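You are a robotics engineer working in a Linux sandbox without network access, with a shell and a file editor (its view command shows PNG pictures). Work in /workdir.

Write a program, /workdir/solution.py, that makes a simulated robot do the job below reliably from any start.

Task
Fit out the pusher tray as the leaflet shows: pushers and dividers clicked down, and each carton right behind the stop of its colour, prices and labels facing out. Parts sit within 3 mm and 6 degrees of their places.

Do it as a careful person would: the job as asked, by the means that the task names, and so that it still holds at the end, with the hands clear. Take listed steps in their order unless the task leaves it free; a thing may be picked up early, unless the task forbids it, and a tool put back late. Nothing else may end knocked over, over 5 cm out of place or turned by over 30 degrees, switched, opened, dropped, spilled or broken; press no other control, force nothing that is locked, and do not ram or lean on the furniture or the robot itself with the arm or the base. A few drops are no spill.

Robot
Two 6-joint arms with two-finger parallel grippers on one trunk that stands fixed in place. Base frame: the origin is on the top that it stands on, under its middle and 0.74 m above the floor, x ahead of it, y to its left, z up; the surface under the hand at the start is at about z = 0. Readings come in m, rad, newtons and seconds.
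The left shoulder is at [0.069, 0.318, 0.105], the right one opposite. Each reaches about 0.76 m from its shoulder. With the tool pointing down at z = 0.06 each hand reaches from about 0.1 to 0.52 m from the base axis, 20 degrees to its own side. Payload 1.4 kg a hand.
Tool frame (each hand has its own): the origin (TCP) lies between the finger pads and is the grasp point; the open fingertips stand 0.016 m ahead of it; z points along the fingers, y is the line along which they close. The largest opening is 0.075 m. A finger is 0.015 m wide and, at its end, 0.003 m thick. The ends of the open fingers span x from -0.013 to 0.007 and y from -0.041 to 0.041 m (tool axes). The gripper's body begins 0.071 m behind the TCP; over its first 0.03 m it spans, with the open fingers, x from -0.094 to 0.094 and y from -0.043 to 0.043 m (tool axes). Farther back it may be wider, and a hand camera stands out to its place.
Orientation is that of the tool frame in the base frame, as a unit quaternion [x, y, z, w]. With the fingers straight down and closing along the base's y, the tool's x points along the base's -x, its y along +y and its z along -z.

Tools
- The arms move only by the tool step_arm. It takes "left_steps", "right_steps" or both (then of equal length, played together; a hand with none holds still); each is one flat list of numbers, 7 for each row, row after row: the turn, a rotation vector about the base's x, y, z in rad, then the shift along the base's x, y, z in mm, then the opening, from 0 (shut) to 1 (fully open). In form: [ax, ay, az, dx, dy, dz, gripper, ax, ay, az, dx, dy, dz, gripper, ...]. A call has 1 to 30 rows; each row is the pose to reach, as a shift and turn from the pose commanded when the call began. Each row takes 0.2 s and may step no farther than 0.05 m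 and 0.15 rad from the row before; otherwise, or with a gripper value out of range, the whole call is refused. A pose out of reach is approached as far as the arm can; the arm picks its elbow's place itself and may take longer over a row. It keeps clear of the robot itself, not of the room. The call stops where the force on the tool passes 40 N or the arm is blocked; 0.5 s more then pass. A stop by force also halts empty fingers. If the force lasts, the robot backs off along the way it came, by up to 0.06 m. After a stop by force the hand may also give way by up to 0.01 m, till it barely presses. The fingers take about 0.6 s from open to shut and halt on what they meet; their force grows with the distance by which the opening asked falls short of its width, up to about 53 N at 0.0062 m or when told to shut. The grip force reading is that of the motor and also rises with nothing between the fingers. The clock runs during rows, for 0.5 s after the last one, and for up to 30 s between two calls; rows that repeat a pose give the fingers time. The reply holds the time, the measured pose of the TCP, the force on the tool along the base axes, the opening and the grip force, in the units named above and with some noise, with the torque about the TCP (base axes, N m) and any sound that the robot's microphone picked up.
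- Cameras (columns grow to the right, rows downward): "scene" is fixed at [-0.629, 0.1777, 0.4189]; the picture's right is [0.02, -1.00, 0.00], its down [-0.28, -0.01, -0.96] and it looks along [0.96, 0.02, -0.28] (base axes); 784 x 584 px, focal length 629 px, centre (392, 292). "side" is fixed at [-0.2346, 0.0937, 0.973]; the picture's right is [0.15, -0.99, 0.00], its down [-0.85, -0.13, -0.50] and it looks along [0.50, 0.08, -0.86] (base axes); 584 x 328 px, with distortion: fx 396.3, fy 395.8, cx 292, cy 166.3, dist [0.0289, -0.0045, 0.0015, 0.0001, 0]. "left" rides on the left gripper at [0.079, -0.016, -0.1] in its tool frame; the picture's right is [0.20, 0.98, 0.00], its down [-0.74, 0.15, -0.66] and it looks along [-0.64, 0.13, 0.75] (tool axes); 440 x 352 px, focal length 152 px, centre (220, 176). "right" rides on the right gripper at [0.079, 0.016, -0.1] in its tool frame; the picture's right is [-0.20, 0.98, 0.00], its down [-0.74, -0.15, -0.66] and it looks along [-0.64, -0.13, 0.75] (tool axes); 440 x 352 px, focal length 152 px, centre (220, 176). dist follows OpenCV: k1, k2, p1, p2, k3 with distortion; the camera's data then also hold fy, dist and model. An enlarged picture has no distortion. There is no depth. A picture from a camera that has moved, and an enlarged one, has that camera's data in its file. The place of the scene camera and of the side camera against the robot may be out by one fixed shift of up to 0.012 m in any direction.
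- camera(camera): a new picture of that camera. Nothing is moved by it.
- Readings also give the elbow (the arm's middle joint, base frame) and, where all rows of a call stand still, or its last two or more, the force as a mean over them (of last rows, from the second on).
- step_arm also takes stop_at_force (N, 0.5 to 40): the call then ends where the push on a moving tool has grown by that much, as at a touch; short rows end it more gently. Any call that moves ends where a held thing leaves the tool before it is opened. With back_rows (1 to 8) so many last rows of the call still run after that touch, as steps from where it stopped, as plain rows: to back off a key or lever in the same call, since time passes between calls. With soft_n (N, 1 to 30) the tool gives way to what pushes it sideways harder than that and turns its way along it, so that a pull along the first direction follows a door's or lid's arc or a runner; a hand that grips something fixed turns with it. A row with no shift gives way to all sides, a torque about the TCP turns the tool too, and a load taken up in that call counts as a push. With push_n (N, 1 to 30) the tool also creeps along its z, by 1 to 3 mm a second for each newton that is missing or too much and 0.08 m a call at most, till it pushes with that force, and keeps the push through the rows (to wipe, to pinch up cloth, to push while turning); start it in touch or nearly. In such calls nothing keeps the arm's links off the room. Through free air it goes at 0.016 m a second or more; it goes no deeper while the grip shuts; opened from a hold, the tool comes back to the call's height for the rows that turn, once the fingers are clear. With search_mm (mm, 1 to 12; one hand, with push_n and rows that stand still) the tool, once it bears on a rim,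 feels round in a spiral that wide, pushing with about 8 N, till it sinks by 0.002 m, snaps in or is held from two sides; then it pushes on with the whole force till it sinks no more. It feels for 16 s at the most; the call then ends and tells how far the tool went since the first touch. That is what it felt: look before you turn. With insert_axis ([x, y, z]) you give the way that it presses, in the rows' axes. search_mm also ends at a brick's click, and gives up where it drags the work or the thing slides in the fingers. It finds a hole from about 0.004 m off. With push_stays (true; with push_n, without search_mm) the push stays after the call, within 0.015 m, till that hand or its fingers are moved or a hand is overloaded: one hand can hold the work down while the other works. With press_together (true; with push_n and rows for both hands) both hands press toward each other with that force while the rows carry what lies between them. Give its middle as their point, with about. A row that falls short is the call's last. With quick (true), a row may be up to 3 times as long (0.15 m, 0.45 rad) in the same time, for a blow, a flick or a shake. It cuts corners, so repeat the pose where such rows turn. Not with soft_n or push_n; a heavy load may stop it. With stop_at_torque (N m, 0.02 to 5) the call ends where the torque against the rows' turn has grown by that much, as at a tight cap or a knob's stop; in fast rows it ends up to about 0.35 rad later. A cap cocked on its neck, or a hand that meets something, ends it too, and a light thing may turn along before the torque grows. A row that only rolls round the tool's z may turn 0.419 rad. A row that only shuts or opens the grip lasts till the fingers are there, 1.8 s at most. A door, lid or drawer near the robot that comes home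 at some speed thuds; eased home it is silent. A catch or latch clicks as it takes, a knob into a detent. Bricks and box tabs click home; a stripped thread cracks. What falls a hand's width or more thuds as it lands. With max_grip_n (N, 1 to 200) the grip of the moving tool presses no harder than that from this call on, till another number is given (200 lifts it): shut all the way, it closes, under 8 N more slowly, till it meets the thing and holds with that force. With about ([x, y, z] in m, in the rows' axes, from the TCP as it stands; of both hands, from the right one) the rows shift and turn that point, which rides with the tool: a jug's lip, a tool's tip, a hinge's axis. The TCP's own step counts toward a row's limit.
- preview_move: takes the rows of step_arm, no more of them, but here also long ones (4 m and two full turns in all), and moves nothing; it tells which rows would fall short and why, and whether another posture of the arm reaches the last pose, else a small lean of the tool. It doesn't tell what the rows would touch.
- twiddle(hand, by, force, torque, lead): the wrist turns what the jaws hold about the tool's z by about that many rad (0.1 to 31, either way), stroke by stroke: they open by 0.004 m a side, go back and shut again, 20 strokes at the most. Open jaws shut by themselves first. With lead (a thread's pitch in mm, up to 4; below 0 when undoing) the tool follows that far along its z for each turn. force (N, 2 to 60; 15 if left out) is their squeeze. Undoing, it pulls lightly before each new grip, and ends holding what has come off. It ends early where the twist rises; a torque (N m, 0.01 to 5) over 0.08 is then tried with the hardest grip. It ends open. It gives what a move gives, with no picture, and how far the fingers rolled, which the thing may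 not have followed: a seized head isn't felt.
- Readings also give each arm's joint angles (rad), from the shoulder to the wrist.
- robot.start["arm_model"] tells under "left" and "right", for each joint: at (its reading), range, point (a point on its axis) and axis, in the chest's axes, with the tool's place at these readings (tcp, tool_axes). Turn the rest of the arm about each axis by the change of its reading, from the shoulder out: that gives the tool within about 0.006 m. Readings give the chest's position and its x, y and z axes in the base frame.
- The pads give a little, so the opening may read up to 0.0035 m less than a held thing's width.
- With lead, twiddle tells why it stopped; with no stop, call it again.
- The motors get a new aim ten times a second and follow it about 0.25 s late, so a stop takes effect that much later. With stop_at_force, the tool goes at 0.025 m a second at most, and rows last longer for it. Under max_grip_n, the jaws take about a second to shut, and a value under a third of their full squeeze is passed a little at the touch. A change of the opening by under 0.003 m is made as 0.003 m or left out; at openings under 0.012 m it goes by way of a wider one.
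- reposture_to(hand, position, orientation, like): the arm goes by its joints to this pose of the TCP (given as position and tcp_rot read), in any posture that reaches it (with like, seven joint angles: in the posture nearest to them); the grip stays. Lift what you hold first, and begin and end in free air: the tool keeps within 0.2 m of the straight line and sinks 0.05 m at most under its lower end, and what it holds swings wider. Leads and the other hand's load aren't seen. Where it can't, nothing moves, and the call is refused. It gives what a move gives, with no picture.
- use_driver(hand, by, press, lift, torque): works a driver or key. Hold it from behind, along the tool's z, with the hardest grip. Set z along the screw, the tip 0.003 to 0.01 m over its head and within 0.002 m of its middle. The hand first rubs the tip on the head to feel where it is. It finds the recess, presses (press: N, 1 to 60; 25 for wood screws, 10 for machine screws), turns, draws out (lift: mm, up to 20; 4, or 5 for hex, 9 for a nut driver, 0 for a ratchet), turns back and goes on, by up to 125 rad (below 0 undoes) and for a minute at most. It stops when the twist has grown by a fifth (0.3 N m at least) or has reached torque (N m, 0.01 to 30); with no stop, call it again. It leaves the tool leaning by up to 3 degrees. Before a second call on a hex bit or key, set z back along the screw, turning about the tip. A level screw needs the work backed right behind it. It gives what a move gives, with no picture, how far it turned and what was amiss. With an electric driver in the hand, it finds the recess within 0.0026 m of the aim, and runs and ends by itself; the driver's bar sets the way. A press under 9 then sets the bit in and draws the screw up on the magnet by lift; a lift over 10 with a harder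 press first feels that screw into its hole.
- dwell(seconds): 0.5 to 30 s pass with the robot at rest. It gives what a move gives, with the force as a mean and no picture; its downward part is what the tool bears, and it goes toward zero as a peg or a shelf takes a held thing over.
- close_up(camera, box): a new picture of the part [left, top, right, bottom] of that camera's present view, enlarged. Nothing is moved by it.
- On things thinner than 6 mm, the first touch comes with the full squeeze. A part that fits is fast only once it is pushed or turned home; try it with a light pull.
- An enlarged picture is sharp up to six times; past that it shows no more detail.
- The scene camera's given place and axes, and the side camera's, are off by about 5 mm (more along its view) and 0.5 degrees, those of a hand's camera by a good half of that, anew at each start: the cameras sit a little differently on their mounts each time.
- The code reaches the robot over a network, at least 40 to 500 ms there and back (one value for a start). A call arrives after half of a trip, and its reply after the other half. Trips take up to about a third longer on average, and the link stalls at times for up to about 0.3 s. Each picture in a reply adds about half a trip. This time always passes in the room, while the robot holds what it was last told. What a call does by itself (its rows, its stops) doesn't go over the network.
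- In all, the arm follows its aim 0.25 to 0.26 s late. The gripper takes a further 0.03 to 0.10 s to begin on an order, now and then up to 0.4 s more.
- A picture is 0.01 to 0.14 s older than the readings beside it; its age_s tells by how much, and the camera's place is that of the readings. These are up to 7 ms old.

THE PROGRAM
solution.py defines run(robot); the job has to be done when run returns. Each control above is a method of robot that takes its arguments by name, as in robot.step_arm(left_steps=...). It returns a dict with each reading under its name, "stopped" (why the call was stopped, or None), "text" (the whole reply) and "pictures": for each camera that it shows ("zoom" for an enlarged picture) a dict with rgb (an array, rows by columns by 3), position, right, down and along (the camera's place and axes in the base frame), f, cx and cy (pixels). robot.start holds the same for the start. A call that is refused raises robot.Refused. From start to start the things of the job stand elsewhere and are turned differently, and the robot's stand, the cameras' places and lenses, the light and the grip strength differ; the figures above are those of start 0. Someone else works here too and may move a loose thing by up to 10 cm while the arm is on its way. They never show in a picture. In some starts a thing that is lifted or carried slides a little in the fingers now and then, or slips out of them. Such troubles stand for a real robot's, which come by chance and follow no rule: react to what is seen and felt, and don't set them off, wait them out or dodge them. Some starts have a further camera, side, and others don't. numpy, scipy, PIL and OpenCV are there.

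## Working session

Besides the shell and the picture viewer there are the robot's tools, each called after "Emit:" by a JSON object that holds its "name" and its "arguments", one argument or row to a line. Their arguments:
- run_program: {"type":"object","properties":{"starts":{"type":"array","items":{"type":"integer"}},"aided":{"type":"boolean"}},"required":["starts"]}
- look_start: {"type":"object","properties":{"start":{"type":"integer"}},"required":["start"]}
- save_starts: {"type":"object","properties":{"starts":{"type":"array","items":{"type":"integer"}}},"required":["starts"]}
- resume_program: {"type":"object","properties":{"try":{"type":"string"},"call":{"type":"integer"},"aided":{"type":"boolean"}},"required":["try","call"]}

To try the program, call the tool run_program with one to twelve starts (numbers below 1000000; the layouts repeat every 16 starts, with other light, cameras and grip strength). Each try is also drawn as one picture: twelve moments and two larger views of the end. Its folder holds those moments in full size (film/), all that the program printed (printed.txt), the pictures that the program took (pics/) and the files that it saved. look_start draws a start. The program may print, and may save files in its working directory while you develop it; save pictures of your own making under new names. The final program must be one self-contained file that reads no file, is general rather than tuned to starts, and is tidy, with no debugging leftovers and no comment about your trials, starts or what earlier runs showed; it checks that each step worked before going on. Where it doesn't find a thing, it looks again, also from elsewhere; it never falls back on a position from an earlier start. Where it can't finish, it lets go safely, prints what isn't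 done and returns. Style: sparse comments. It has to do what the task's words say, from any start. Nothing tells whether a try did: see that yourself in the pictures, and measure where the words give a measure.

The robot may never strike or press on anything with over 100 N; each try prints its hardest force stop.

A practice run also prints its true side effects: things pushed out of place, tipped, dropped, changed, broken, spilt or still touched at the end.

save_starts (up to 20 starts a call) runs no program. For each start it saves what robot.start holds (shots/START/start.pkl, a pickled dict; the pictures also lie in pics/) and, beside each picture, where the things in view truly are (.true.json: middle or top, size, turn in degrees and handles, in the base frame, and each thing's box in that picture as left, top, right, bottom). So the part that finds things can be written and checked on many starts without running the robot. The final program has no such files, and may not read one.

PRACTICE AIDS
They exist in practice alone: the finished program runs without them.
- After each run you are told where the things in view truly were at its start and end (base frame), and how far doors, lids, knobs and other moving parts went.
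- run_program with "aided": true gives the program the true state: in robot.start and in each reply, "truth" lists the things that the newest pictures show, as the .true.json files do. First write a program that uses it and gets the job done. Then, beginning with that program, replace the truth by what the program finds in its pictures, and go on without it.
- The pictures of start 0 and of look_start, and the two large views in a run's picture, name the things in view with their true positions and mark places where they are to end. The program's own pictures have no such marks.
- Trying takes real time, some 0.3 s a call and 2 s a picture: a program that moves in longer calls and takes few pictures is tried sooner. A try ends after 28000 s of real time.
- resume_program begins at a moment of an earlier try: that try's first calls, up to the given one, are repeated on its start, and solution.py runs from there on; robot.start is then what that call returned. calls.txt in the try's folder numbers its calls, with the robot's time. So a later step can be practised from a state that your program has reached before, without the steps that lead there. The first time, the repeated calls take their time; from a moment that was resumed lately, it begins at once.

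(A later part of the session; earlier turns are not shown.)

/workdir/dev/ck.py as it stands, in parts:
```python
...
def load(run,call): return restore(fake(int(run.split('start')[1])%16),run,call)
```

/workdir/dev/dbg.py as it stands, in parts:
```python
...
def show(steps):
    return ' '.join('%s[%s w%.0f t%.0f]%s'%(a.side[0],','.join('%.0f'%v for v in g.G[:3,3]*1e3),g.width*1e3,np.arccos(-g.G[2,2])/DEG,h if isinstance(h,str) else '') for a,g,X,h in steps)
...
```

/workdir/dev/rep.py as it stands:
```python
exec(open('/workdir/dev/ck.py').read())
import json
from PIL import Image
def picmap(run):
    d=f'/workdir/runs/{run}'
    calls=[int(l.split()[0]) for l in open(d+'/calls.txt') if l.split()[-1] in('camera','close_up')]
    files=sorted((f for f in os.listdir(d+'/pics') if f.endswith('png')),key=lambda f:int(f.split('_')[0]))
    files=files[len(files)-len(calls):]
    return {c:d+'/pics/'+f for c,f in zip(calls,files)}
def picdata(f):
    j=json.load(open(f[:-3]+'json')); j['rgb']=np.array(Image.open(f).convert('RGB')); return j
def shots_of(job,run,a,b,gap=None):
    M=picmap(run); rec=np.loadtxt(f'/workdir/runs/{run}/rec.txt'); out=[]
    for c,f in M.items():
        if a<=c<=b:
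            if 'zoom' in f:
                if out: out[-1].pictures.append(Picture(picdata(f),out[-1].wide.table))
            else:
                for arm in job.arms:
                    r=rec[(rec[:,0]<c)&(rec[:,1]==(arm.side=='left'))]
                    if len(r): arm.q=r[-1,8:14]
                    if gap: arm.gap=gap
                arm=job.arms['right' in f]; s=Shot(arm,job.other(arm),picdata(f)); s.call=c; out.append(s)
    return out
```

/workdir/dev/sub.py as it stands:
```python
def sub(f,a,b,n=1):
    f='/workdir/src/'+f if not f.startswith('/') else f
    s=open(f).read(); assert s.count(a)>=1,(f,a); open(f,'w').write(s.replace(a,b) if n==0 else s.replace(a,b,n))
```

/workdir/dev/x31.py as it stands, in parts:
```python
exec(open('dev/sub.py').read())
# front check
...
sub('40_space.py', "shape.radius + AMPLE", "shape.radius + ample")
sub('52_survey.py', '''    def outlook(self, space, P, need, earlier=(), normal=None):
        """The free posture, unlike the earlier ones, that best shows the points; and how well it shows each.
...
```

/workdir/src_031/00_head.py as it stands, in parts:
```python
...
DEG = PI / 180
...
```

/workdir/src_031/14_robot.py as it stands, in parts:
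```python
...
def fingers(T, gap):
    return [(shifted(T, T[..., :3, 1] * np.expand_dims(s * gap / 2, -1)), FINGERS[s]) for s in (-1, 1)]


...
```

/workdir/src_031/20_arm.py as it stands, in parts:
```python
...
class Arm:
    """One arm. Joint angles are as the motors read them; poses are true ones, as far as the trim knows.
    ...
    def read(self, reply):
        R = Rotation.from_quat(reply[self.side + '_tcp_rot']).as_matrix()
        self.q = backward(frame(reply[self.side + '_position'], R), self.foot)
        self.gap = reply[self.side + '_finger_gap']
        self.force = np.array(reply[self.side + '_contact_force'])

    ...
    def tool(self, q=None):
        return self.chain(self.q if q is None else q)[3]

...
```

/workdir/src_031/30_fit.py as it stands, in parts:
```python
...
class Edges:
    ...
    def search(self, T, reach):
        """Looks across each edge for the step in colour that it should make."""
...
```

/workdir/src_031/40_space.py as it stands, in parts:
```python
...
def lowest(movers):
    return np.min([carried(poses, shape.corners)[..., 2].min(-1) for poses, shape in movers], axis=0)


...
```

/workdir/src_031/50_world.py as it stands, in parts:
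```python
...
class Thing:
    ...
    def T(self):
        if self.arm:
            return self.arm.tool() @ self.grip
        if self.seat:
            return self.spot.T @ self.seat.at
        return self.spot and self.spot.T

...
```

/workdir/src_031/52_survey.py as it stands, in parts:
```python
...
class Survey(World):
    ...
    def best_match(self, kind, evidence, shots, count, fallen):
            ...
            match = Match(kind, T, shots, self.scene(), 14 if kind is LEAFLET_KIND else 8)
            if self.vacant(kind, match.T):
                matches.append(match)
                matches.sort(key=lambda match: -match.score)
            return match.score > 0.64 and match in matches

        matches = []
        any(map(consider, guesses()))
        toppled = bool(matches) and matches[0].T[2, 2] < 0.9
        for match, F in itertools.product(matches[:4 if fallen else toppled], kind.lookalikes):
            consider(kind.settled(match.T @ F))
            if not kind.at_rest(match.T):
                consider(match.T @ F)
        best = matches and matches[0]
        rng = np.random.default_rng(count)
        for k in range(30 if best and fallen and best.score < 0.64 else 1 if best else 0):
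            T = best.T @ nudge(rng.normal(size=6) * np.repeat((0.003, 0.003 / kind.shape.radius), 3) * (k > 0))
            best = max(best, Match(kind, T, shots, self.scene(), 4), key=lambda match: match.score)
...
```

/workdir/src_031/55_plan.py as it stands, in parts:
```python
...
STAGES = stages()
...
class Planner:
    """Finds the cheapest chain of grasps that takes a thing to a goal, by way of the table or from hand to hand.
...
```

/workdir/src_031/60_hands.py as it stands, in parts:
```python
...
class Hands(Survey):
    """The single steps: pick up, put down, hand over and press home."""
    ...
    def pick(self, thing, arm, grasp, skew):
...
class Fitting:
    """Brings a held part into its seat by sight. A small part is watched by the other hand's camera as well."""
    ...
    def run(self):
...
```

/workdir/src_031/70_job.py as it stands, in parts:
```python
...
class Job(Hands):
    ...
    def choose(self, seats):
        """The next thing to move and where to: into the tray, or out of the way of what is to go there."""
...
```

Emit:
{"name": "run_program", "arguments": {
  "starts": [112,114,115,116,117,121,123,124,125,129],
  "aided": true
}}

```text
start 112: the program crashed; ended at 223 s after 146 calls; force stops 0; side effects: none; picture: runs/031_start112/film.png
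truly, at the start (base frame, m): shelf tray middle [0.368, 0.171, 0.013], turned -138.0 degrees; red lane stop middle [0.373, 0.401, 0.034], turned -116.0 degrees; hot spice carton middle [0.167, 0.055, 0.048], turned -142.0 degrees; green lane stop middle [0.44, 0.542, 0.034], turned -116.0 degrees; stew spice carton middle [0.187, 0.228, 0.048], turned -158.0 degrees; blue lane stop middle [0.406, 0.471, 0.034], turned -116.0 degrees; fish spice carton middle [0.065, 0.117, 0.048], turned -157.0 degrees; pusher track middle [0.256, -0.171, 0.017], turned -144.0 degrees; pusher track middle [0.275, -0.059, 0.017], turned -128.0 degrees; pusher track middle [0.299, 0.027, 0.017], turned 43.0 degrees; shelf divider middle [0.548, 0.233, 0.026], turned -145.0 degrees; shelf divider middle [0.579, 0.287, 0.026], turned -131.0 degrees; shelf divider middle [0.586, 0.341, 0.026], turned -137.0 degrees; shelf divider middle [0.661, 0.371, 0.026], turned -149.0 degrees; pusher paddle middle [0.28, -0.204, 0.033], slid to 0.0002 (shut 0.0, open 0.114); pusher paddle middle [0.308, -0.084, 0.033], slid to 0.0002 (shut 0.0, open 0.114)
truly, at the end (base frame, m): shelf tray middle [0.368, 0.171, 0.013], turned -138.0 degrees; red lane stop middle [0.373, 0.401, 0.034], turned -116.0 degrees; hot spice carton middle [0.167, 0.055, 0.048], turned -142.0 degrees; green lane stop middle [0.44, 0.542, 0.034], turned -116.0 degrees; stew spice carton middle [0.187, 0.228, 0.048], turned -158.0 degrees; blue lane stop middle [0.406, 0.471, 0.034], turned -116.0 degrees; fish spice carton middle [0.065, 0.117, 0.048], turned -157.0 degrees; pusher track middle [0.256, -0.171, 0.017], turned -144.0 degrees; pusher track middle [0.275, -0.059, 0.017], turned -128.0 degrees; pusher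 track middle [0.299, 0.027, 0.017], turned 43.0 degrees; shelf divider middle [0.548, 0.233, 0.026], turned -145.0 degrees; shelf divider middle [0.579, 0.287, 0.026], turned -131.0 degrees; shelf divider middle [0.586, 0.341, 0.026], turned -137.0 degrees; shelf divider middle [0.661, 0.371, 0.026], turned -149.0 degrees; pusher paddle middle [0.28, -0.204, 0.033], slid to 0.0002 (shut 0.0, open 0.114); stop holder middle [0.406, 0.471, 0.012], turned -116.0 degrees
truly, parts that move: pusher paddle slides from 0 (shut) to 114 (open) mm: 0.2 at the start, 0.2 to 0.2 on the way, 0.2 at the end
Traceback (most recent call last):
  File "solution.py", line 2658, in run
    job.work()
    ~~~~~~~~^^
  File "solution.py", line 2534, in work
    self.survey()
    ~~~~~~~~~~~^^
  File "solution.py", line 2643, in survey2
    _survey(s); FIRST.get(int(os.getcwd().split('start')[-1].split('_')[0]), lambda job: 0)(s)
    ~~~~~~~^^^
  File "solution.py", line 1686, in survey
    self.find(self.scan(self.unhidden(self.area()), 12), self.area())
    ~~~~~~~~~^^^^^^^^^^^^^^^^^^^^^^^^^^^^^^^^^^^^^^^^^^^^^^^^^^^^^^^^
  File "solution.py", line 1639, in find
    match = thing.kind not in failed and self.best_match(thing.kind, evidence, shots, 12 + 10 * attempt, fallen)
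                                         ~~~~~~~~~~~~~~~^^^^^^^^^^^^^^^^^^^^^^^^^^^^^^^^^^^^^^^^^^^^^^^^^^^^^^^^
  File "solution.py", line 1608, in best_match
    for match, F in itertools.product(matches[:4 if fallen else toppled], kind.lookalikes):
                                      ~~~~~~~^^^^^^^^^^^^^^^^^^^^^^^^^^^
TypeError: slice indices must be integers or None or have an __index__ method

start 114: the program crashed; ended at 228 s after 145 calls; force stops 0; side effects: none; picture: runs/031_start114/film.png
truly, at the start (base frame, m): shelf tray middle [0.421, 0.23, 0.013], turned -138.0 degrees; red lane stop middle [0.351, 0.427, 0.034], turned -136.0 degrees; hot spice carton middle [0.222, 0.106, 0.048], turned -142.0 degrees; green lane stop middle [0.464, 0.534, 0.034], turned -136.0 degrees; stew spice carton middle [0.224, 0.242, 0.048], turned -46.0 degrees; blue lane stop middle [0.407, 0.48, 0.034], turned -136.0 degrees; fish spice carton middle [0.133, 0.176, 0.048], turned -118.0 degrees; pusher track middle [0.358, 0.065, 0.017], turned -133.0 degrees; pusher track middle [0.313, -0.018, 0.017], turned -124.0 degrees; pusher track middle [0.23, -0.147, 0.017], turned -133.0 degrees; shelf divider middle [0.585, 0.279, 0.026], turned -141.0 degrees; shelf divider middle [0.624, 0.318, 0.026], turned -134.0 degrees; shelf divider middle [0.61, 0.391, 0.026], turned -139.0 degrees; shelf divider middle [0.665, 0.473, 0.026], turned -170.0 degrees; pusher paddle middle [0.26, -0.175, 0.033], slid to 0.0002 (shut 0.0, open 0.114); pusher paddle middle [0.348, -0.041, 0.033], slid to 0.0002 (shut 0.0, open 0.114)
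truly, at the end (base frame, m): shelf tray middle [0.421, 0.23, 0.013], turned -138.0 degrees; red lane stop middle [0.351, 0.427, 0.034], turned -136.0 degrees; hot spice carton middle [0.222, 0.106, 0.048], turned -142.0 degrees; green lane stop middle [0.464, 0.534, 0.034], turned -136.0 degrees; stew spice carton middle [0.224, 0.242, 0.048], turned -46.0 degrees; blue lane stop middle [0.407, 0.48, 0.034], turned -136.0 degrees; fish spice carton middle [0.133, 0.176, 0.048], turned -118.0 degrees; pusher track middle [0.358, 0.065, 0.017], turned -133.0 degrees; pusher track middle [0.313, -0.018, 0.017], turned -124.0 degrees; pusher track middle [0.23, -0.147, 0.017], turned -133.0 degrees; shelf divider middle [0.585, 0.279, 0.026], turned -141.0 degrees; shelf divider middle [0.624, 0.318, 0.026], turned -134.0 degrees; shelf divider middle [0.61, 0.391, 0.026], turned -139.0 degrees; shelf divider middle [0.665, 0.473, 0.026], turned -170.0 degrees; pusher paddle middle [0.26, -0.175, 0.033], slid to 0.0002 (shut 0.0, open 0.114); stop holder middle [0.407, 0.48, 0.012], turned -136.0 degrees
truly, parts that move: pusher paddle slides from 0 (shut) to 114 (open) mm: 0.2 at the start, 0.2 to 0.2 on the way, 0.2 at the end
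Traceback (most recent call last):
  File "solution.py", line 2658, in run
    job.work()
    ~~~~~~~~^^
  File "solution.py", line 2534, in work
    self.survey()
    ~~~~~~~~~~~^^
  File "solution.py", line 2643, in survey2
    _survey(s); FIRST.get(int(os.getcwd().split('start')[-1].split('_')[0]), lambda job: 0)(s)
    ~~~~~~~^^^
  File "solution.py", line 1686, in survey
    self.find(self.scan(self.unhidden(self.area()), 12), self.area())
    ~~~~~~~~~^^^^^^^^^^^^^^^^^^^^^^^^^^^^^^^^^^^^^^^^^^^^^^^^^^^^^^^^
  File "solution.py", line 1639, in find
    match = thing.kind not in failed and self.best_match(thing.kind, evidence, shots, 12 + 10 * attempt, fallen)
                                         ~~~~~~~~~~~~~~~^^^^^^^^^^^^^^^^^^^^^^^^^^^^^^^^^^^^^^^^^^^^^^^^^^^^^^^^
  File "solution.py", line 1608, in best_match
    for match, F in itertools.product(matches[:4 if fallen else toppled], kind.lookalikes):
                                      ~~~~~~~^^^^^^^^^^^^^^^^^^^^^^^^^^^
TypeError: slice indices must be integers or None or have an __index__ method

start 115: the program crashed; ended at 235 s after 143 calls; force stops 0; side effects: none; picture: runs/031_start115/film.png
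truly, at the start (base frame, m): shelf tray middle [0.383, 0.105, 0.013], turned -132.0 degrees; red lane stop middle [0.388, 0.372, 0.034], turned -155.0 degrees; hot spice carton middle [0.079, -0.127, 0.048], turned -107.0 degrees; green lane stop middle [0.529, 0.439, 0.034], turned -155.0 degrees; stew spice carton middle [0.187, 0.146, 0.048], turned -110.0 degrees; blue lane stop middle [0.458, 0.405, 0.034], turned -155.0 degrees; fish spice carton middle [0.089, 0.106, 0.048], turned -164.0 degrees; pusher track middle [0.516, 0.018, 0.017], turned 120.0 degrees; pusher track middle [0.143, -0.071, 0.017], turned -137.0 degrees; pusher track middle [0.293, -0.263, 0.017], turned -115.0 degrees; shelf divider middle [0.544, 0.163, 0.026], turned -135.0 degrees; shelf divider middle [0.56, 0.21, 0.005], turned 43.0 degrees; shelf divider middle [0.656, 0.19, 0.026], turned -136.0 degrees; shelf divider middle [0.661, 0.313, 0.026], turned -146.0 degrees; pusher paddle middle [0.33, -0.28, 0.033], slid to 0.0002 (shut 0.0, open 0.114); stop holder middle [0.458, 0.405, 0.012], turned -155.0 degrees
truly, at the end (base frame, m): shelf tray middle [0.383, 0.105, 0.013], turned -132.0 degrees; red lane stop middle [0.388, 0.372, 0.034], turned -155.0 degrees; hot spice carton middle [0.079, -0.127, 0.048], turned -107.0 degrees; green lane stop middle [0.529, 0.439, 0.034], turned -155.0 degrees; stew spice carton middle [0.187, 0.146, 0.048], turned -110.0 degrees; blue lane stop middle [0.458, 0.405, 0.034], turned -155.0 degrees; fish spice carton middle [0.089, 0.106, 0.048], turned -164.0 degrees; pusher track middle [0.516, 0.018, 0.017], turned 120.0 degrees; pusher track middle [0.143, -0.071, 0.017], turned -137.0 degrees; pusher track middle [0.293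, -0.263, 0.017], turned -115.0 degrees; shelf divider middle [0.544, 0.163, 0.026], turned -135.0 degrees; shelf divider middle [0.56, 0.21, 0.005], turned 43.0 degrees; shelf divider middle [0.656, 0.19, 0.026], turned -136.0 degrees; shelf divider middle [0.661, 0.313, 0.026], turned -146.0 degrees; pusher paddle middle [0.33, -0.28, 0.033], slid to 0.0002 (shut 0.0, open 0.114); pusher paddle middle [0.171, -0.101, 0.033], slid to 0.0002 (shut 0.0, open 0.114)
truly, parts that move: pusher paddle slides from 0 (shut) to 114 (open) mm: 0.2 at the start, 0.2 to 0.2 on the way, 0.2 at the end
Traceback (most recent call last):
  File "solution.py", line 2658, in run
    job.work()
    ~~~~~~~~^^
  File "solution.py", line 2534, in work
    self.survey()
    ~~~~~~~~~~~^^
  File "solution.py", line 2643, in survey2
    _survey(s); FIRST.get(int(os.getcwd().split('start')[-1].split('_')[0]), lambda job: 0)(s)
    ~~~~~~~^^^
  File "solution.py", line 1686, in survey
    self.find(self.scan(self.unhidden(self.area()), 12), self.area())
    ~~~~~~~~~^^^^^^^^^^^^^^^^^^^^^^^^^^^^^^^^^^^^^^^^^^^^^^^^^^^^^^^^
  File "solution.py", line 1639, in find
    match = thing.kind not in failed and self.best_match(thing.kind, evidence, shots, 12 + 10 * attempt, fallen)
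                                         ~~~~~~~~~~~~~~~^^^^^^^^^^^^^^^^^^^^^^^^^^^^^^^^^^^^^^^^^^^^^^^^^^^^^^^^
  File "solution.py", line 1608, in best_match
    for match, F in itertools.product(matches[:4 if fallen else toppled], kind.lookalikes):
                                      ~~~~~~~^^^^^^^^^^^^^^^^^^^^^^^^^^^
TypeError: slice indices must be integers or None or have an __index__ method

start 116: the program crashed; ended at 264 s after 145 calls; force stops 0; side effects: none; picture: runs/031_start116/film.png
truly, at the start (base frame, m): shelf tray middle [0.443, 0.204, 0.013], turned -138.0 degrees; red lane stop middle [0.346, 0.41, 0.034], turned -150.0 degrees; hot spice carton middle [0.095, 0.086, 0.048], turned -107.0 degrees; green lane stop middle [0.481, 0.488, 0.034], turned -150.0 degrees; stew spice carton middle [0.288, 0.098, 0.048], turned -25.0 degrees; blue lane stop middle [0.413, 0.449, 0.034], turned -150.0 degrees; fish spice carton middle [0.156, 0.182, 0.048], turned -166.0 degrees; pusher track middle [0.412, 0.004, 0.017], turned -134.0 degrees; pusher track middle [0.347, -0.035, 0.017], turned -135.0 degrees; pusher track middle [0.257, -0.085, 0.017], turned -132.0 degrees; shelf divider middle [0.631, 0.231, 0.026], turned -129.0 degrees; shelf divider middle [0.664, 0.271, 0.026], turned -132.0 degrees; shelf divider middle [0.662, 0.339, 0.026], turned -141.0 degrees; shelf divider middle [0.699, 0.398, 0.026], turned -117.0 degrees; stop holder middle [0.413, 0.449, 0.012], turned -150.0 degrees; pusher paddle middle [0.288, -0.112, 0.033], slid to 0.0002 (shut 0.0, open 0.114)
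truly, at the end (base frame, m): shelf tray middle [0.443, 0.204, 0.013], turned -138.0 degrees; red lane stop middle [0.346, 0.41, 0.034], turned -150.0 degrees; hot spice carton middle [0.095, 0.086, 0.048], turned -107.0 degrees; green lane stop middle [0.481, 0.488, 0.034], turned -150.0 degrees; stew spice carton middle [0.288, 0.098, 0.048], turned -25.0 degrees; blue lane stop middle [0.413, 0.449, 0.034], turned -150.0 degrees; fish spice carton middle [0.156, 0.182, 0.048], turned -166.0 degrees; pusher track middle [0.412, 0.004, 0.017], turned -134.0 degrees; pusher track middle [0.347, -0.035, 0.017], turned -135.0 degrees; pusher track middle [0.257, -0.085, 0.017], turned -132.0 degrees; shelf divider middle [0.631, 0.231, 0.026], turned -129.0 degrees; shelf divider middle [0.664, 0.271, 0.026], turned -132.0 degrees; shelf divider middle [0.662, 0.339, 0.026], turned -141.0 degrees; shelf divider middle [0.699, 0.398, 0.026], turned -117.0 degrees; stop holder middle [0.413, 0.449, 0.012], turned -150.0 degrees; pusher paddle middle [0.288, -0.112, 0.033], slid to 0.0002 (shut 0.0, open 0.114)
truly, parts that move: pusher paddle slides from 0 (shut) to 114 (open) mm: 0.2 at the start, 0.2 to 0.2 on the way, 0.2 at the end
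Traceback (most recent call last):
  File "solution.py", line 2658, in run
    job.work()
    ~~~~~~~~^^
  File "solution.py", line 2534, in work
    self.survey()
    ~~~~~~~~~~~^^
  File "solution.py", line 2643, in survey2
    _survey(s); FIRST.get(int(os.getcwd().split('start')[-1].split('_')[0]), lambda job: 0)(s)
    ~~~~~~~^^^
  File "solution.py", line 1686, in survey
    self.find(self.scan(self.unhidden(self.area()), 12), self.area())
    ~~~~~~~~~^^^^^^^^^^^^^^^^^^^^^^^^^^^^^^^^^^^^^^^^^^^^^^^^^^^^^^^^
  File "solution.py", line 1639, in find
    match = thing.kind not in failed and self.best_match(thing.kind, evidence, shots, 12 + 10 * attempt, fallen)
                                         ~~~~~~~~~~~~~~~^^^^^^^^^^^^^^^^^^^^^^^^^^^^^^^^^^^^^^^^^^^^^^^^^^^^^^^^
  File "solution.py", line 1608, in best_match
    for match, F in itertools.product(matches[:4 if fallen else toppled], kind.lookalikes):
                                      ~~~~~~~^^^^^^^^^^^^^^^^^^^^^^^^^^^
TypeError: slice indices must be integers or None or have an __index__ method

start 117: the program crashed; ended at 224 s after 143 calls; force stops 0; side effects: none; picture: runs/031_start117/film.png
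truly, at the start (base frame, m): shelf tray middle [0.242, 0.254, 0.013], turned -97.0 degrees; red lane stop middle [0.216, 0.446, 0.034], turned -74.0 degrees; hot spice carton middle [0.222, 0.025, 0.048], turned -60.0 degrees; green lane stop middle [0.173, 0.596, 0.034], turned -74.0 degrees; stew spice carton middle [0.083, 0.163, 0.048], turned -20.0 degrees; blue lane stop middle [0.195, 0.521, 0.034], turned -74.0 degrees; fish spice carton middle [0.111, 0.009, 0.048], turned -94.0 degrees; pusher track middle [0.388, 0.082, 0.017], turned -78.0 degrees; pusher track middle [0.359, 0.015, 0.017], turned -90.0 degrees; pusher track middle [0.207, -0.13, 0.017], turned 145.0 degrees; shelf divider middle [0.37, 0.4, 0.026], turned -90.0 degrees; shelf divider middle [0.368, 0.445, 0.026], turned -88.0 degrees; shelf divider middle [0.378, 0.492, 0.026], turned -87.0 degrees; shelf divider middle [0.479, 0.541, 0.026], turned -89.0 degrees; stop holder middle [0.195, 0.521, 0.012], turned -74.0 degrees; pusher paddle middle [0.183, -0.164, 0.033], slid to 0.0002 (shut 0.0, open 0.114)
truly, at the end (base frame, m): shelf tray middle [0.242, 0.254, 0.013], turned -97.0 degrees; red lane stop middle [0.216, 0.446, 0.034], turned -74.0 degrees; hot spice carton middle [0.222, 0.025, 0.048], turned -60.0 degrees; green lane stop middle [0.173, 0.596, 0.034], turned -74.0 degrees; stew spice carton middle [0.083, 0.163, 0.048], turned -20.0 degrees; blue lane stop middle [0.195, 0.521, 0.034], turned -74.0 degrees; fish spice carton middle [0.111, 0.009, 0.048], turned -94.0 degrees; pusher track middle [0.388, 0.082, 0.017], turned -78.0 degrees; pusher track middle [0.359, 0.015, 0.017], turned -90.0 degrees; pusher track middle [0.207, -0.13, 0.017], turned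 145.0 degrees; shelf divider middle [0.37, 0.4, 0.026], turned -90.0 degrees; shelf divider middle [0.368, 0.445, 0.026], turned -88.0 degrees; shelf divider middle [0.378, 0.492, 0.026], turned -87.0 degrees; shelf divider middle [0.479, 0.541, 0.026], turned -89.0 degrees; stop holder middle [0.195, 0.521, 0.012], turned -74.0 degrees; leaflet middle [0.594, 0.221, 0.133], turned -90.0 degrees
truly, parts that move: pusher paddle slides from 0 (shut) to 114 (open) mm: 0.2 at the start, 0.2 to 0.2 on the way, 0.2 at the end
Traceback (most recent call last):
  File "solution.py", line 2658, in run
    job.work()
    ~~~~~~~~^^
  File "solution.py", line 2534, in work
    self.survey()
    ~~~~~~~~~~~^^
  File "solution.py", line 2643, in survey2
    _survey(s); FIRST.get(int(os.getcwd().split('start')[-1].split('_')[0]), lambda job: 0)(s)
    ~~~~~~~^^^
  File "solution.py", line 1686, in survey
    self.find(self.scan(self.unhidden(self.area()), 12), self.area())
    ~~~~~~~~~^^^^^^^^^^^^^^^^^^^^^^^^^^^^^^^^^^^^^^^^^^^^^^^^^^^^^^^^
  File "solution.py", line 1639, in find
    match = thing.kind not in failed and self.best_match(thing.kind, evidence, shots, 12 + 10 * attempt, fallen)
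                                         ~~~~~~~~~~~~~~~^^^^^^^^^^^^^^^^^^^^^^^^^^^^^^^^^^^^^^^^^^^^^^^^^^^^^^^^
  File "solution.py", line 1608, in best_match
    for match, F in itertools.product(matches[:4 if fallen else toppled], kind.lookalikes):
                                      ~~~~~~~^^^^^^^^^^^^^^^^^^^^^^^^^^^
TypeError: slice indices must be integers or None or have an __index__ method

start 121: the program crashed; ended at 214 s after 143 calls; force stops 0; side effects: none; picture: runs/031_start121/film.png
truly, at the start (base frame, m): shelf tray middle [0.395, 0.185, 0.013], turned -141.0 degrees; red lane stop middle [0.372, 0.398, 0.034], turned -139.0 degrees; hot spice carton middle [0.144, -0.127, 0.048], turned -126.0 degrees; green lane stop middle [0.489, 0.5, 0.034], turned -139.0 degrees; stew spice carton middle [0.237, 0.119, 0.048], turned -45.0 degrees; blue lane stop middle [0.43, 0.449, 0.034], turned -139.0 degrees; fish spice carton middle [0.205, 0.02, 0.048], turned 175.0 degrees; pusher track middle [0.343, 0.002, 0.017], turned -122.0 degrees; pusher track middle [0.335, -0.098, 0.017], turned -138.0 degrees; pusher track middle [0.256, -0.196, 0.017], turned 8.0 degrees; shelf divider middle [0.588, 0.208, 0.026], turned -136.0 degrees; shelf divider middle [0.615, 0.233, 0.026], turned -135.0 degrees; shelf divider middle [0.647, 0.277, 0.005], turned -131.0 degrees; shelf divider middle [0.722, 0.311, 0.026], turned -124.0 degrees; pusher paddle middle [0.363, -0.129, 0.033], slid to 0.0002 (shut 0.0, open 0.114); stop holder middle [0.43, 0.449, 0.012], turned -139.0 degrees
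truly, at the end (base frame, m): shelf tray middle [0.395, 0.185, 0.013], turned -141.0 degrees; red lane stop middle [0.372, 0.398, 0.034], turned -139.0 degrees; hot spice carton middle [0.144, -0.127, 0.048], turned -126.0 degrees; green lane stop middle [0.489, 0.5, 0.034], turned -139.0 degrees; stew spice carton middle [0.237, 0.119, 0.048], turned -45.0 degrees; blue lane stop middle [0.43, 0.449, 0.034], turned -139.0 degrees; fish spice carton middle [0.205, 0.02, 0.048], turned 175.0 degrees; pusher track middle [0.343, 0.002, 0.017], turned -122.0 degrees; pusher track middle [0.335, -0.098, 0.017], turned -138.0 degrees; pusher track middle [0.256, -0.196, 0.017], turned 8.0 degrees; shelf divider middle [0.588, 0.208, 0.026], turned -136.0 degrees; shelf divider middle [0.615, 0.233, 0.026], turned -135.0 degrees; shelf divider middle [0.647, 0.277, 0.005], turned -131.0 degrees; shelf divider middle [0.722, 0.311, 0.026], turned -124.0 degrees; stop holder middle [0.43, 0.449, 0.012], turned -139.0 degrees; pusher paddle middle [0.251, -0.155, 0.033], slid to 0.0002 (shut 0.0, open 0.114)
truly, parts that move: pusher paddle slides from 0 (shut) to 114 (open) mm: 0.2 at the start, 0.2 to 0.2 on the way, 0.2 at the end
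Traceback (most recent call last):
  File "solution.py", line 2658, in run
    job.work()
    ~~~~~~~~^^
  File "solution.py", line 2534, in work
    self.survey()
    ~~~~~~~~~~~^^
  File "solution.py", line 2643, in survey2
    _survey(s); FIRST.get(int(os.getcwd().split('start')[-1].split('_')[0]), lambda job: 0)(s)
    ~~~~~~~^^^
  File "solution.py", line 1686, in survey
    self.find(self.scan(self.unhidden(self.area()), 12), self.area())
    ~~~~~~~~~^^^^^^^^^^^^^^^^^^^^^^^^^^^^^^^^^^^^^^^^^^^^^^^^^^^^^^^^
  File "solution.py", line 1639, in find
    match = thing.kind not in failed and self.best_match(thing.kind, evidence, shots, 12 + 10 * attempt, fallen)
                                         ~~~~~~~~~~~~~~~^^^^^^^^^^^^^^^^^^^^^^^^^^^^^^^^^^^^^^^^^^^^^^^^^^^^^^^^
  File "solution.py", line 1608, in best_match
    for match, F in itertools.product(matches[:4 if fallen else toppled], kind.lookalikes):
                                      ~~~~~~~^^^^^^^^^^^^^^^^^^^^^^^^^^^
TypeError: slice indices must be integers or None or have an __index__ method

start 123: the program crashed; ended at 235 s after 142 calls; force stops 0; side effects: none; picture: runs/031_start123/film.png
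truly, at the start (base frame, m): shelf tray middle [0.391, 0.171, 0.013], turned -133.0 degrees; red lane stop middle [0.388, 0.409, 0.034], turned -133.0 degrees; hot spice carton middle [0.037, 0.105, 0.048], turned -160.0 degrees; green lane stop middle [0.495, 0.523, 0.034], turned -133.0 degrees; stew spice carton middle [0.165, 0.063, 0.048], turned 66.0 degrees; blue lane stop middle [0.442, 0.466, 0.034], turned -133.0 degrees; fish spice carton middle [0.111, 0.153, 0.048], turned -109.0 degrees; pusher track middle [0.301, 0.044, 0.017], turned -135.0 degrees; pusher track middle [0.262, -0.027, 0.017], turned -148.0 degrees; pusher track middle [0.142, -0.143, 0.017], turned -59.0 degrees; shelf divider middle [0.511, 0.285, 0.026], turned -132.0 degrees; shelf divider middle [0.567, 0.281, 0.026], turned -135.0 degrees; shelf divider middle [0.591, 0.326, 0.026], turned -142.0 degrees; shelf divider middle [0.658, 0.404, 0.026], turned -126.0 degrees; pusher paddle middle [0.284, -0.062, 0.033], slid to 0.0002 (shut 0.0, open 0.114); pusher paddle middle [0.177, -0.121, 0.033], slid to 0.0002 (shut 0.0, open 0.114)
truly, at the end (base frame, m): shelf tray middle [0.391, 0.171, 0.013], turned -133.0 degrees; red lane stop middle [0.388, 0.409, 0.034], turned -133.0 degrees; hot spice carton middle [0.037, 0.105, 0.048], turned -160.0 degrees; green lane stop middle [0.495, 0.523, 0.034], turned -133.0 degrees; stew spice carton middle [0.165, 0.063, 0.048], turned 66.0 degrees; blue lane stop middle [0.442, 0.466, 0.034], turned -133.0 degrees; fish spice carton middle [0.111, 0.153, 0.048], turned -109.0 degrees; pusher track middle [0.301, 0.044, 0.017], turned -135.0 degrees; pusher track middle [0.262, -0.027, 0.017], turned -148.0 degrees; pusher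 track middle [0.142, -0.143, 0.017], turned -59.0 degrees; shelf divider middle [0.511, 0.285, 0.026], turned -132.0 degrees; shelf divider middle [0.567, 0.281, 0.026], turned -135.0 degrees; shelf divider middle [0.591, 0.326, 0.026], turned -142.0 degrees; shelf divider middle [0.658, 0.404, 0.026], turned -126.0 degrees; pusher paddle middle [0.33, 0.014, 0.033], slid to 0.0002 (shut 0.0, open 0.114); pusher paddle middle [0.177, -0.121, 0.033], slid to 0.0002 (shut 0.0, open 0.114)
truly, parts that move: pusher paddle slides from 0 (shut) to 114 (open) mm: 0.2 at the start, 0.2 to 0.2 on the way, 0.2 at the end
Traceback (most recent call last):
  File "solution.py", line 2658, in run
    job.work()
    ~~~~~~~~^^
  File "solution.py", line 2534, in work
    self.survey()
    ~~~~~~~~~~~^^
  File "solution.py", line 2643, in survey2
    _survey(s); FIRST.get(int(os.getcwd().split('start')[-1].split('_')[0]), lambda job: 0)(s)
    ~~~~~~~^^^
  File "solution.py", line 1686, in survey
    self.find(self.scan(self.unhidden(self.area()), 12), self.area())
    ~~~~~~~~~^^^^^^^^^^^^^^^^^^^^^^^^^^^^^^^^^^^^^^^^^^^^^^^^^^^^^^^^
  File "solution.py", line 1639, in find
    match = thing.kind not in failed and self.best_match(thing.kind, evidence, shots, 12 + 10 * attempt, fallen)
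                                         ~~~~~~~~~~~~~~~^^^^^^^^^^^^^^^^^^^^^^^^^^^^^^^^^^^^^^^^^^^^^^^^^^^^^^^^
  File "solution.py", line 1608, in best_match
    for match, F in itertools.product(matches[:4 if fallen else toppled], kind.lookalikes):
                                      ~~~~~~~^^^^^^^^^^^^^^^^^^^^^^^^^^^
TypeError: slice indices must be integers or None or have an __index__ method

start 124: the program crashed; ended at 213 s after 147 calls; force stops 0; side effects: none; picture: runs/031_start124/film.png
truly, at the start (base frame, m): shelf tray middle [0.41, 0.135, 0.013], turned -131.0 degrees; red lane stop middle [0.378, 0.43, 0.034], turned -158.0 degrees; hot spice carton middle [0.209, -0.043, 0.048], turned -150.0 degrees; green lane stop middle [0.522, 0.489, 0.034], turned -158.0 degrees; stew spice carton middle [0.243, 0.045, 0.048], turned 0.0 degrees; blue lane stop middle [0.45, 0.46, 0.034], turned -158.0 degrees; fish spice carton middle [0.111, 0.084, 0.048], turned -140.0 degrees; pusher track middle [0.238, 0.211, 0.017], turned -40.0 degrees; pusher track middle [0.35, -0.084, 0.017], turned -159.0 degrees; pusher track middle [0.306, -0.215, 0.017], turned 56.0 degrees; shelf divider middle [0.562, 0.214, 0.005], turned -136.0 degrees; shelf divider middle [0.615, 0.233, 0.026], turned -135.0 degrees; shelf divider middle [0.621, 0.299, 0.026], turned -146.0 degrees; shelf divider middle [0.662, 0.415, 0.026], turned -141.0 degrees; pusher paddle middle [0.272, -0.192, 0.033], slid to 0.0002 (shut 0.0, open 0.114); pusher paddle middle [0.365, -0.123, 0.033], slid to 0.0002 (shut 0.0, open 0.114)
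truly, at the end (base frame, m): shelf tray middle [0.41, 0.135, 0.013], turned -131.0 degrees; red lane stop middle [0.378, 0.43, 0.034], turned -158.0 degrees; hot spice carton middle [0.209, -0.043, 0.048], turned -150.0 degrees; green lane stop middle [0.522, 0.489, 0.034], turned -158.0 degrees; stew spice carton middle [0.243, 0.045, 0.048], turned 0.0 degrees; blue lane stop middle [0.45, 0.46, 0.034], turned -158.0 degrees; fish spice carton middle [0.111, 0.084, 0.048], turned -140.0 degrees; pusher track middle [0.238, 0.211, 0.017], turned -40.0 degrees; pusher track middle [0.35, -0.084, 0.017], turned -159.0 degrees; pusher track middle [0.306, -0.215, 0.017], turned 56.0 degrees; shelf divider middle [0.562, 0.214, 0.005], turned -136.0 degrees; shelf divider middle [0.615, 0.233, 0.026], turned -135.0 degrees; shelf divider middle [0.621, 0.299, 0.026], turned -146.0 degrees; shelf divider middle [0.662, 0.415, 0.026], turned -141.0 degrees; pusher paddle middle [0.272, -0.192, 0.033], slid to 0.0002 (shut 0.0, open 0.114); stop holder middle [0.45, 0.46, 0.012], turned -158.0 degrees
truly, parts that move: pusher paddle slides from 0 (shut) to 114 (open) mm: 0.2 at the start, 0.2 to 0.2 on the way, 0.2 at the end
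Traceback (most recent call last):
  File "solution.py", line 2658, in run
    job.work()
    ~~~~~~~~^^
  File "solution.py", line 2534, in work
    self.survey()
    ~~~~~~~~~~~^^
  File "solution.py", line 2643, in survey2
    _survey(s); FIRST.get(int(os.getcwd().split('start')[-1].split('_')[0]), lambda job: 0)(s)
    ~~~~~~~^^^
  File "solution.py", line 1686, in survey
    self.find(self.scan(self.unhidden(self.area()), 12), self.area())
    ~~~~~~~~~^^^^^^^^^^^^^^^^^^^^^^^^^^^^^^^^^^^^^^^^^^^^^^^^^^^^^^^^
  File "solution.py", line 1639, in find
    match = thing.kind not in failed and self.best_match(thing.kind, evidence, shots, 12 + 10 * attempt, fallen)
                                         ~~~~~~~~~~~~~~~^^^^^^^^^^^^^^^^^^^^^^^^^^^^^^^^^^^^^^^^^^^^^^^^^^^^^^^^
  File "solution.py", line 1608, in best_match
    for match, F in itertools.product(matches[:4 if fallen else toppled], kind.lookalikes):
                                      ~~~~~~~^^^^^^^^^^^^^^^^^^^^^^^^^^^
TypeError: slice indices must be integers or None or have an __index__ method

start 125: the program crashed; ended at 215 s after 137 calls; force stops 0; side effects: none; picture: runs/031_start125/film.png
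truly, at the start (base frame, m): shelf tray middle [0.276, 0.3, 0.013], turned -95.0 degrees; red lane stop middle [0.134, 0.499, 0.034], turned -106.0 degrees; hot spice carton middle [0.093, 0.024, 0.048], turned -101.0 degrees; green lane stop middle [0.177, 0.649, 0.034], turned -106.0 degrees; stew spice carton middle [0.152, 0.123, 0.048], turned -16.0 degrees; blue lane stop middle [0.155, 0.574, 0.034], turned -106.0 degrees; fish spice carton middle [0.191, 0.045, 0.048], turned -82.0 degrees; pusher track middle [0.338, 0.139, 0.017], turned -84.0 degrees; pusher track middle [0.363, 0.07, 0.017], turned -96.0 degrees; pusher track middle [0.434, -0.101, 0.017], turned 144.0 degrees; shelf divider middle [0.367, 0.452, 0.026], turned -97.0 degrees; shelf divider middle [0.365, 0.506, 0.026], turned -88.0 degrees; shelf divider middle [0.325, 0.546, 0.026], turned -88.0 degrees; shelf divider middle [0.355, 0.615, 0.026], turned -76.0 degrees; pusher paddle middle [0.379, 0.144, 0.033], slid to 0.0002 (shut 0.0, open 0.114); pusher paddle middle [0.409, -0.134, 0.033], slid to 0.0002 (shut 0.0, open 0.114)
truly, at the end (base frame, m): shelf tray middle [0.276, 0.3, 0.013], turned -95.0 degrees; red lane stop middle [0.134, 0.499, 0.034], turned -106.0 degrees; hot spice carton middle [0.093, 0.024, 0.048], turned -101.0 degrees; green lane stop middle [0.177, 0.649, 0.034], turned -106.0 degrees; stew spice carton middle [0.152, 0.123, 0.048], turned -16.0 degrees; blue lane stop middle [0.155, 0.574, 0.034], turned -106.0 degrees; fish spice carton middle [0.191, 0.045, 0.048], turned -82.0 degrees; pusher track middle [0.338, 0.139, 0.017], turned -84.0 degrees; pusher track middle [0.363, 0.07, 0.017], turned -96.0 degrees; pusher track middle [0.434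, -0.101, 0.017], turned 144.0 degrees; shelf divider middle [0.367, 0.452, 0.026], turned -97.0 degrees; shelf divider middle [0.365, 0.506, 0.026], turned -88.0 degrees; shelf divider middle [0.325, 0.546, 0.026], turned -88.0 degrees; shelf divider middle [0.355, 0.615, 0.026], turned -76.0 degrees; leaflet middle [0.577, 0.365, 0.133], turned -92.0 degrees; pusher paddle middle [0.379, 0.144, 0.033], slid to 0.0002 (shut 0.0, open 0.114)
truly, parts that move: pusher paddle slides from 0 (shut) to 114 (open) mm: 0.2 at the start, 0.2 to 0.2 on the way, 0.2 at the end
Traceback (most recent call last):
  File "solution.py", line 2658, in run
    job.work()
    ~~~~~~~~^^
  File "solution.py", line 2534, in work
    self.survey()
    ~~~~~~~~~~~^^
  File "solution.py", line 2643, in survey2
    _survey(s); FIRST.get(int(os.getcwd().split('start')[-1].split('_')[0]), lambda job: 0)(s)
    ~~~~~~~^^^
  File "solution.py", line 1686, in survey
    self.find(self.scan(self.unhidden(self.area()), 12), self.area())
    ~~~~~~~~~^^^^^^^^^^^^^^^^^^^^^^^^^^^^^^^^^^^^^^^^^^^^^^^^^^^^^^^^
  File "solution.py", line 1639, in find
    match = thing.kind not in failed and self.best_match(thing.kind, evidence, shots, 12 + 10 * attempt, fallen)
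                                         ~~~~~~~~~~~~~~~^^^^^^^^^^^^^^^^^^^^^^^^^^^^^^^^^^^^^^^^^^^^^^^^^^^^^^^^
  File "solution.py", line 1608, in best_match
    for match, F in itertools.product(matches[:4 if fallen else toppled], kind.lookalikes):
                                      ~~~~~~~^^^^^^^^^^^^^^^^^^^^^^^^^^^
TypeError: slice indices must be integers or None or have an __index__ method

start 129: the program crashed; ended at 273 s after 138 calls; force stops 0; side effects: none; picture: runs/031_start129/film.png
truly, at the start (base frame, m): shelf tray middle [0.293, 0.296, 0.013], turned -96.0 degrees; red lane stop middle [0.244, 0.515, 0.034], turned -95.0 degrees; hot spice carton middle [0.156, -0.062, 0.048], turned -83.0 degrees; green lane stop middle [0.258, 0.67, 0.034], turned -95.0 degrees; stew spice carton middle [0.189, 0.134, 0.048], turned -72.0 degrees; blue lane stop middle [0.251, 0.593, 0.034], turned -95.0 degrees; fish spice carton middle [0.107, 0.142, 0.048], turned -149.0 degrees; pusher track middle [0.48, 0.287, 0.017], turned 156.0 degrees; pusher track middle [0.358, 0.105, 0.017], turned -102.0 degrees; pusher track middle [0.513, -0.063, 0.017], turned -175.0 degrees; shelf divider middle [0.409, 0.444, 0.026], turned -91.0 degrees; shelf divider middle [0.424, 0.507, 0.026], turned -81.0 degrees; shelf divider middle [0.487, 0.562, 0.026], turned -85.0 degrees; shelf divider middle [0.508, 0.613, 0.026], turned -84.0 degrees; stop holder middle [0.251, 0.593, 0.012], turned -95.0 degrees; pusher paddle middle [0.517, -0.104, 0.033], slid to 0.0002 (shut 0.0, open 0.114)
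truly, at the end (base frame, m): shelf tray middle [0.293, 0.296, 0.013], turned -96.0 degrees; red lane stop middle [0.244, 0.515, 0.034], turned -95.0 degrees; hot spice carton middle [0.156, -0.062, 0.048], turned -83.0 degrees; green lane stop middle [0.258, 0.67, 0.034], turned -95.0 degrees; stew spice carton middle [0.189, 0.134, 0.048], turned -72.0 degrees; blue lane stop middle [0.251, 0.593, 0.034], turned -95.0 degrees; fish spice carton middle [0.107, 0.142, 0.048], turned -149.0 degrees; pusher track middle [0.48, 0.287, 0.017], turned 156.0 degrees; pusher track middle [0.358, 0.105, 0.017], turned -102.0 degrees; pusher track middle [0.513, -0.063, 0.017], turned -175.0 degrees; shelf divider middle [0.409, 0.444, 0.026], turned -91.0 degrees; shelf divider middle [0.424, 0.507, 0.026], turned -81.0 degrees; shelf divider middle [0.487, 0.562, 0.026], turned -85.0 degrees; shelf divider middle [0.508, 0.613, 0.026], turned -84.0 degrees; pusher paddle middle [0.463, 0.249, 0.033], slid to 0.0002 (shut 0.0, open 0.114); stop holder middle [0.251, 0.593, 0.012], turned -95.0 degrees
truly, parts that move: pusher paddle slides from 0 (shut) to 114 (open) mm: 0.2 at the start, 0.2 to 0.2 on the way, 0.2 at the end
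Traceback (most recent call last):
  File "solution.py", line 2658, in run
    job.work()
    ~~~~~~~~^^
  File "solution.py", line 2534, in work
    self.survey()
    ~~~~~~~~~~~^^
  File "solution.py", line 2643, in survey2
    _survey(s); FIRST.get(int(os.getcwd().split('start')[-1].split('_')[0]), lambda job: 0)(s)
    ~~~~~~~^^^
  File "solution.py", line 1686, in survey
    self.find(self.scan(self.unhidden(self.area()), 12), self.area())
    ~~~~~~~~~^^^^^^^^^^^^^^^^^^^^^^^^^^^^^^^^^^^^^^^^^^^^^^^^^^^^^^^^
  File "solution.py", line 1639, in find
    match = thing.kind not in failed and self.best_match(thing.kind, evidence, shots, 12 + 10 * attempt, fallen)
                                         ~~~~~~~~~~~~~~~^^^^^^^^^^^^^^^^^^^^^^^^^^^^^^^^^^^^^^^^^^^^^^^^^^^^^^^^
  File "solution.py", line 1608, in best_match
    for match, F in itertools.product(matches[:4 if fallen else toppled], kind.lookalikes):
                                      ~~~~~~~^^^^^^^^^^^^^^^^^^^^^^^^^^^
TypeError: slice indices must be integers or None or have an __index__ method
```

```bash
cd /workdir; python3 - <<'E'
exec(open('dev/sub.py').read())
sub('52_survey.py', '''        toppled = bool(matches) and matches[0].T[2, 2] < 0.9
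        for match, F in itertools.product(matches[:4 if fallen else toppled], kind.lookalikes):''',
'''        doubtful = matches[:4] if fallen else [match for match in matches[:1] if match.T[2, 2] < 0.9]
        for match, F in itertools.product(doubtful, kind.lookalikes):''')
E
dev/b.sh "MAXTROUBLE=7; FIRST[123]=squeezes"; cat dev/ck.py; cat > dev/t85.py <<'E'
exec(open('/workdir/dev/rep.py').read())
import types
rng=np.random.default_rng(0)
def log(*a): print(*a)
def send(s,path,opening=None,squeeze=None):
    s.aim=np.array(path[-1]); s.q=s.aim+rng.normal(size=6)*.0008
    if opening is not None: s.opening=opening; s.gap=opening or WANT[0]
Arm.send=send; WANT=[0]
class F0:
    def __init__(s,T): s.T=T
Fitting.look=lambda s:0; Fitting.shots=lambda s:[]; Hands.look_at=lambda s,a,t:None; Hands.check_grip=lambda s,t,x:0; Hands.check_seat=lambda *a:None
Hands.confirm=lambda s,t,x:F0(t.T); Sighting=lambda *a:None
def shut(s,arm,g,t): arm.gap=g.width; print('   tips',lowest(fingers(arm.tool(),g.opening))*1e3, arm.tool()[2,1]/DEG)
Hands.shut=shut
job=load(sys.argv[1],int(sys.argv[2]))
seats=next(filter(None, map(job.free, STAGES)), [])
t,g=job.choose(seats); plan=Planner(job,t,g).search(); print(t.name,plan[0],show(plan[1]))
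arm,grasp,X,how=plan[1][0]; job.pick(t,arm,grasp,plan[2])
if isinstance(how,Seat): Fitting(job,t,how,X).run()
E
for a in "028_start71 161" "028_start76 637" "028_start76 675" "028_start79 734"; do echo == $a; python3 dev/t85.py $a 2>&1 | grep -v settle | tail -9 | cut -c1-200; done; grep -n "STEP" runs/028_start71/log.txt | grep -v held | cut -c1-50
```

```text
undefined {} attrs {'RUBS', 'WEIGHTS', 'SWING', 'CELL', 'RIM', 'PROBES'}
unused ['persistent_id', 'persistent_load']
2661 solution.py
exec(open('/workdir/dev/env.py').read())
_l=log; exec(open('/workdir/dev/dbg.py').read()); log=_l; log_reply=lambda *a:None
def load(run,call): return restore(fake(int(run.split('start')[1])%16),run,call)
== 028_start71 161
Traceback (most recent call last):
  File "/workdir/dev/t85.py", line 15, in <module>
    job=load(sys.argv[1],int(sys.argv[2]))
  File "<string>", line 3, in load
  File "<string>", line 58, in restore
  File "<string>", line 51, in undump
  File "<string>", line 50, in persistent_load
KeyError: 'Sighting'
== 028_start76 637
Traceback (most recent call last):
  File "/workdir/dev/t85.py", line 15, in <module>
    job=load(sys.argv[1],int(sys.argv[2]))
  File "<string>", line 3, in load
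  File "<string>", line 58, in restore
  File "<string>", line 51, in undump
  File "<string>", line 50, in persistent_load
KeyError: 'Sighting'
== 028_start76 675
Traceback (most recent call last):
  File "/workdir/dev/t85.py", line 15, in <module>
    job=load(sys.argv[1],int(sys.argv[2]))
  File "<string>", line 3, in load
  File "<string>", line 58, in restore
  File "<string>", line 51, in undump
  File "<string>", line 50, in persistent_load
KeyError: 'Sighting'
== 028_start79 734
Traceback (most recent call last):
  File "/workdir/dev/t85.py", line 15, in <module>
    job=load(sys.argv[1],int(sys.argv[2]))
  File "<string>", line 3, in load
  File "<string>", line 58, in restore
  File "<string>", line 51, in undump
  File "<string>", line 50, in persistent_load
KeyError: 'Sighting'
52: 317 c161 STEP pusher [ 426.1 -144.     0. ] 1.
84: 479 c207 STEP pusher [ 359.2 -264.6    0. ] 3.
98: 648 c229 STEP pusher [159.7 -84.9   0. ] 0.8 l
128: 945 c273 STEP pusher [440.5 -57.7   0. ] 10.5
140:1114 c295 STEP pusher [268.3 -53.7   0. ] 0.8 
169:1412 c339 STEP divider [363.8 258.4   0. ] 0.8
194:1651 c375 STEP divider [390.5 313.8   0. ] 0.8
221:1890 c413 STEP divider [480.1 359.8   0. ] 0.8
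246:2093 c451 STEP divider [411. 438.   0.] 0.8 l[
270:2285 c488 STEP red stop [180.6 290.7  12. ] 1.
305:2510 c531 STEP blue stop [199.5 367.3  12. ] 1
337:2723 c575 STEP green stop [217.7 444.1  12. ] 
373:2925 c625 STEP green carton [159.9  12.3   0. 
416:3126 c680 STEP blue carton [ 228.  -148.7   -0
469:3413 c751 STEP red carton [ 239.1 -258.2   -0.
488:3556 c780 STEP red carton [149.9 -78.    0. ] 
```

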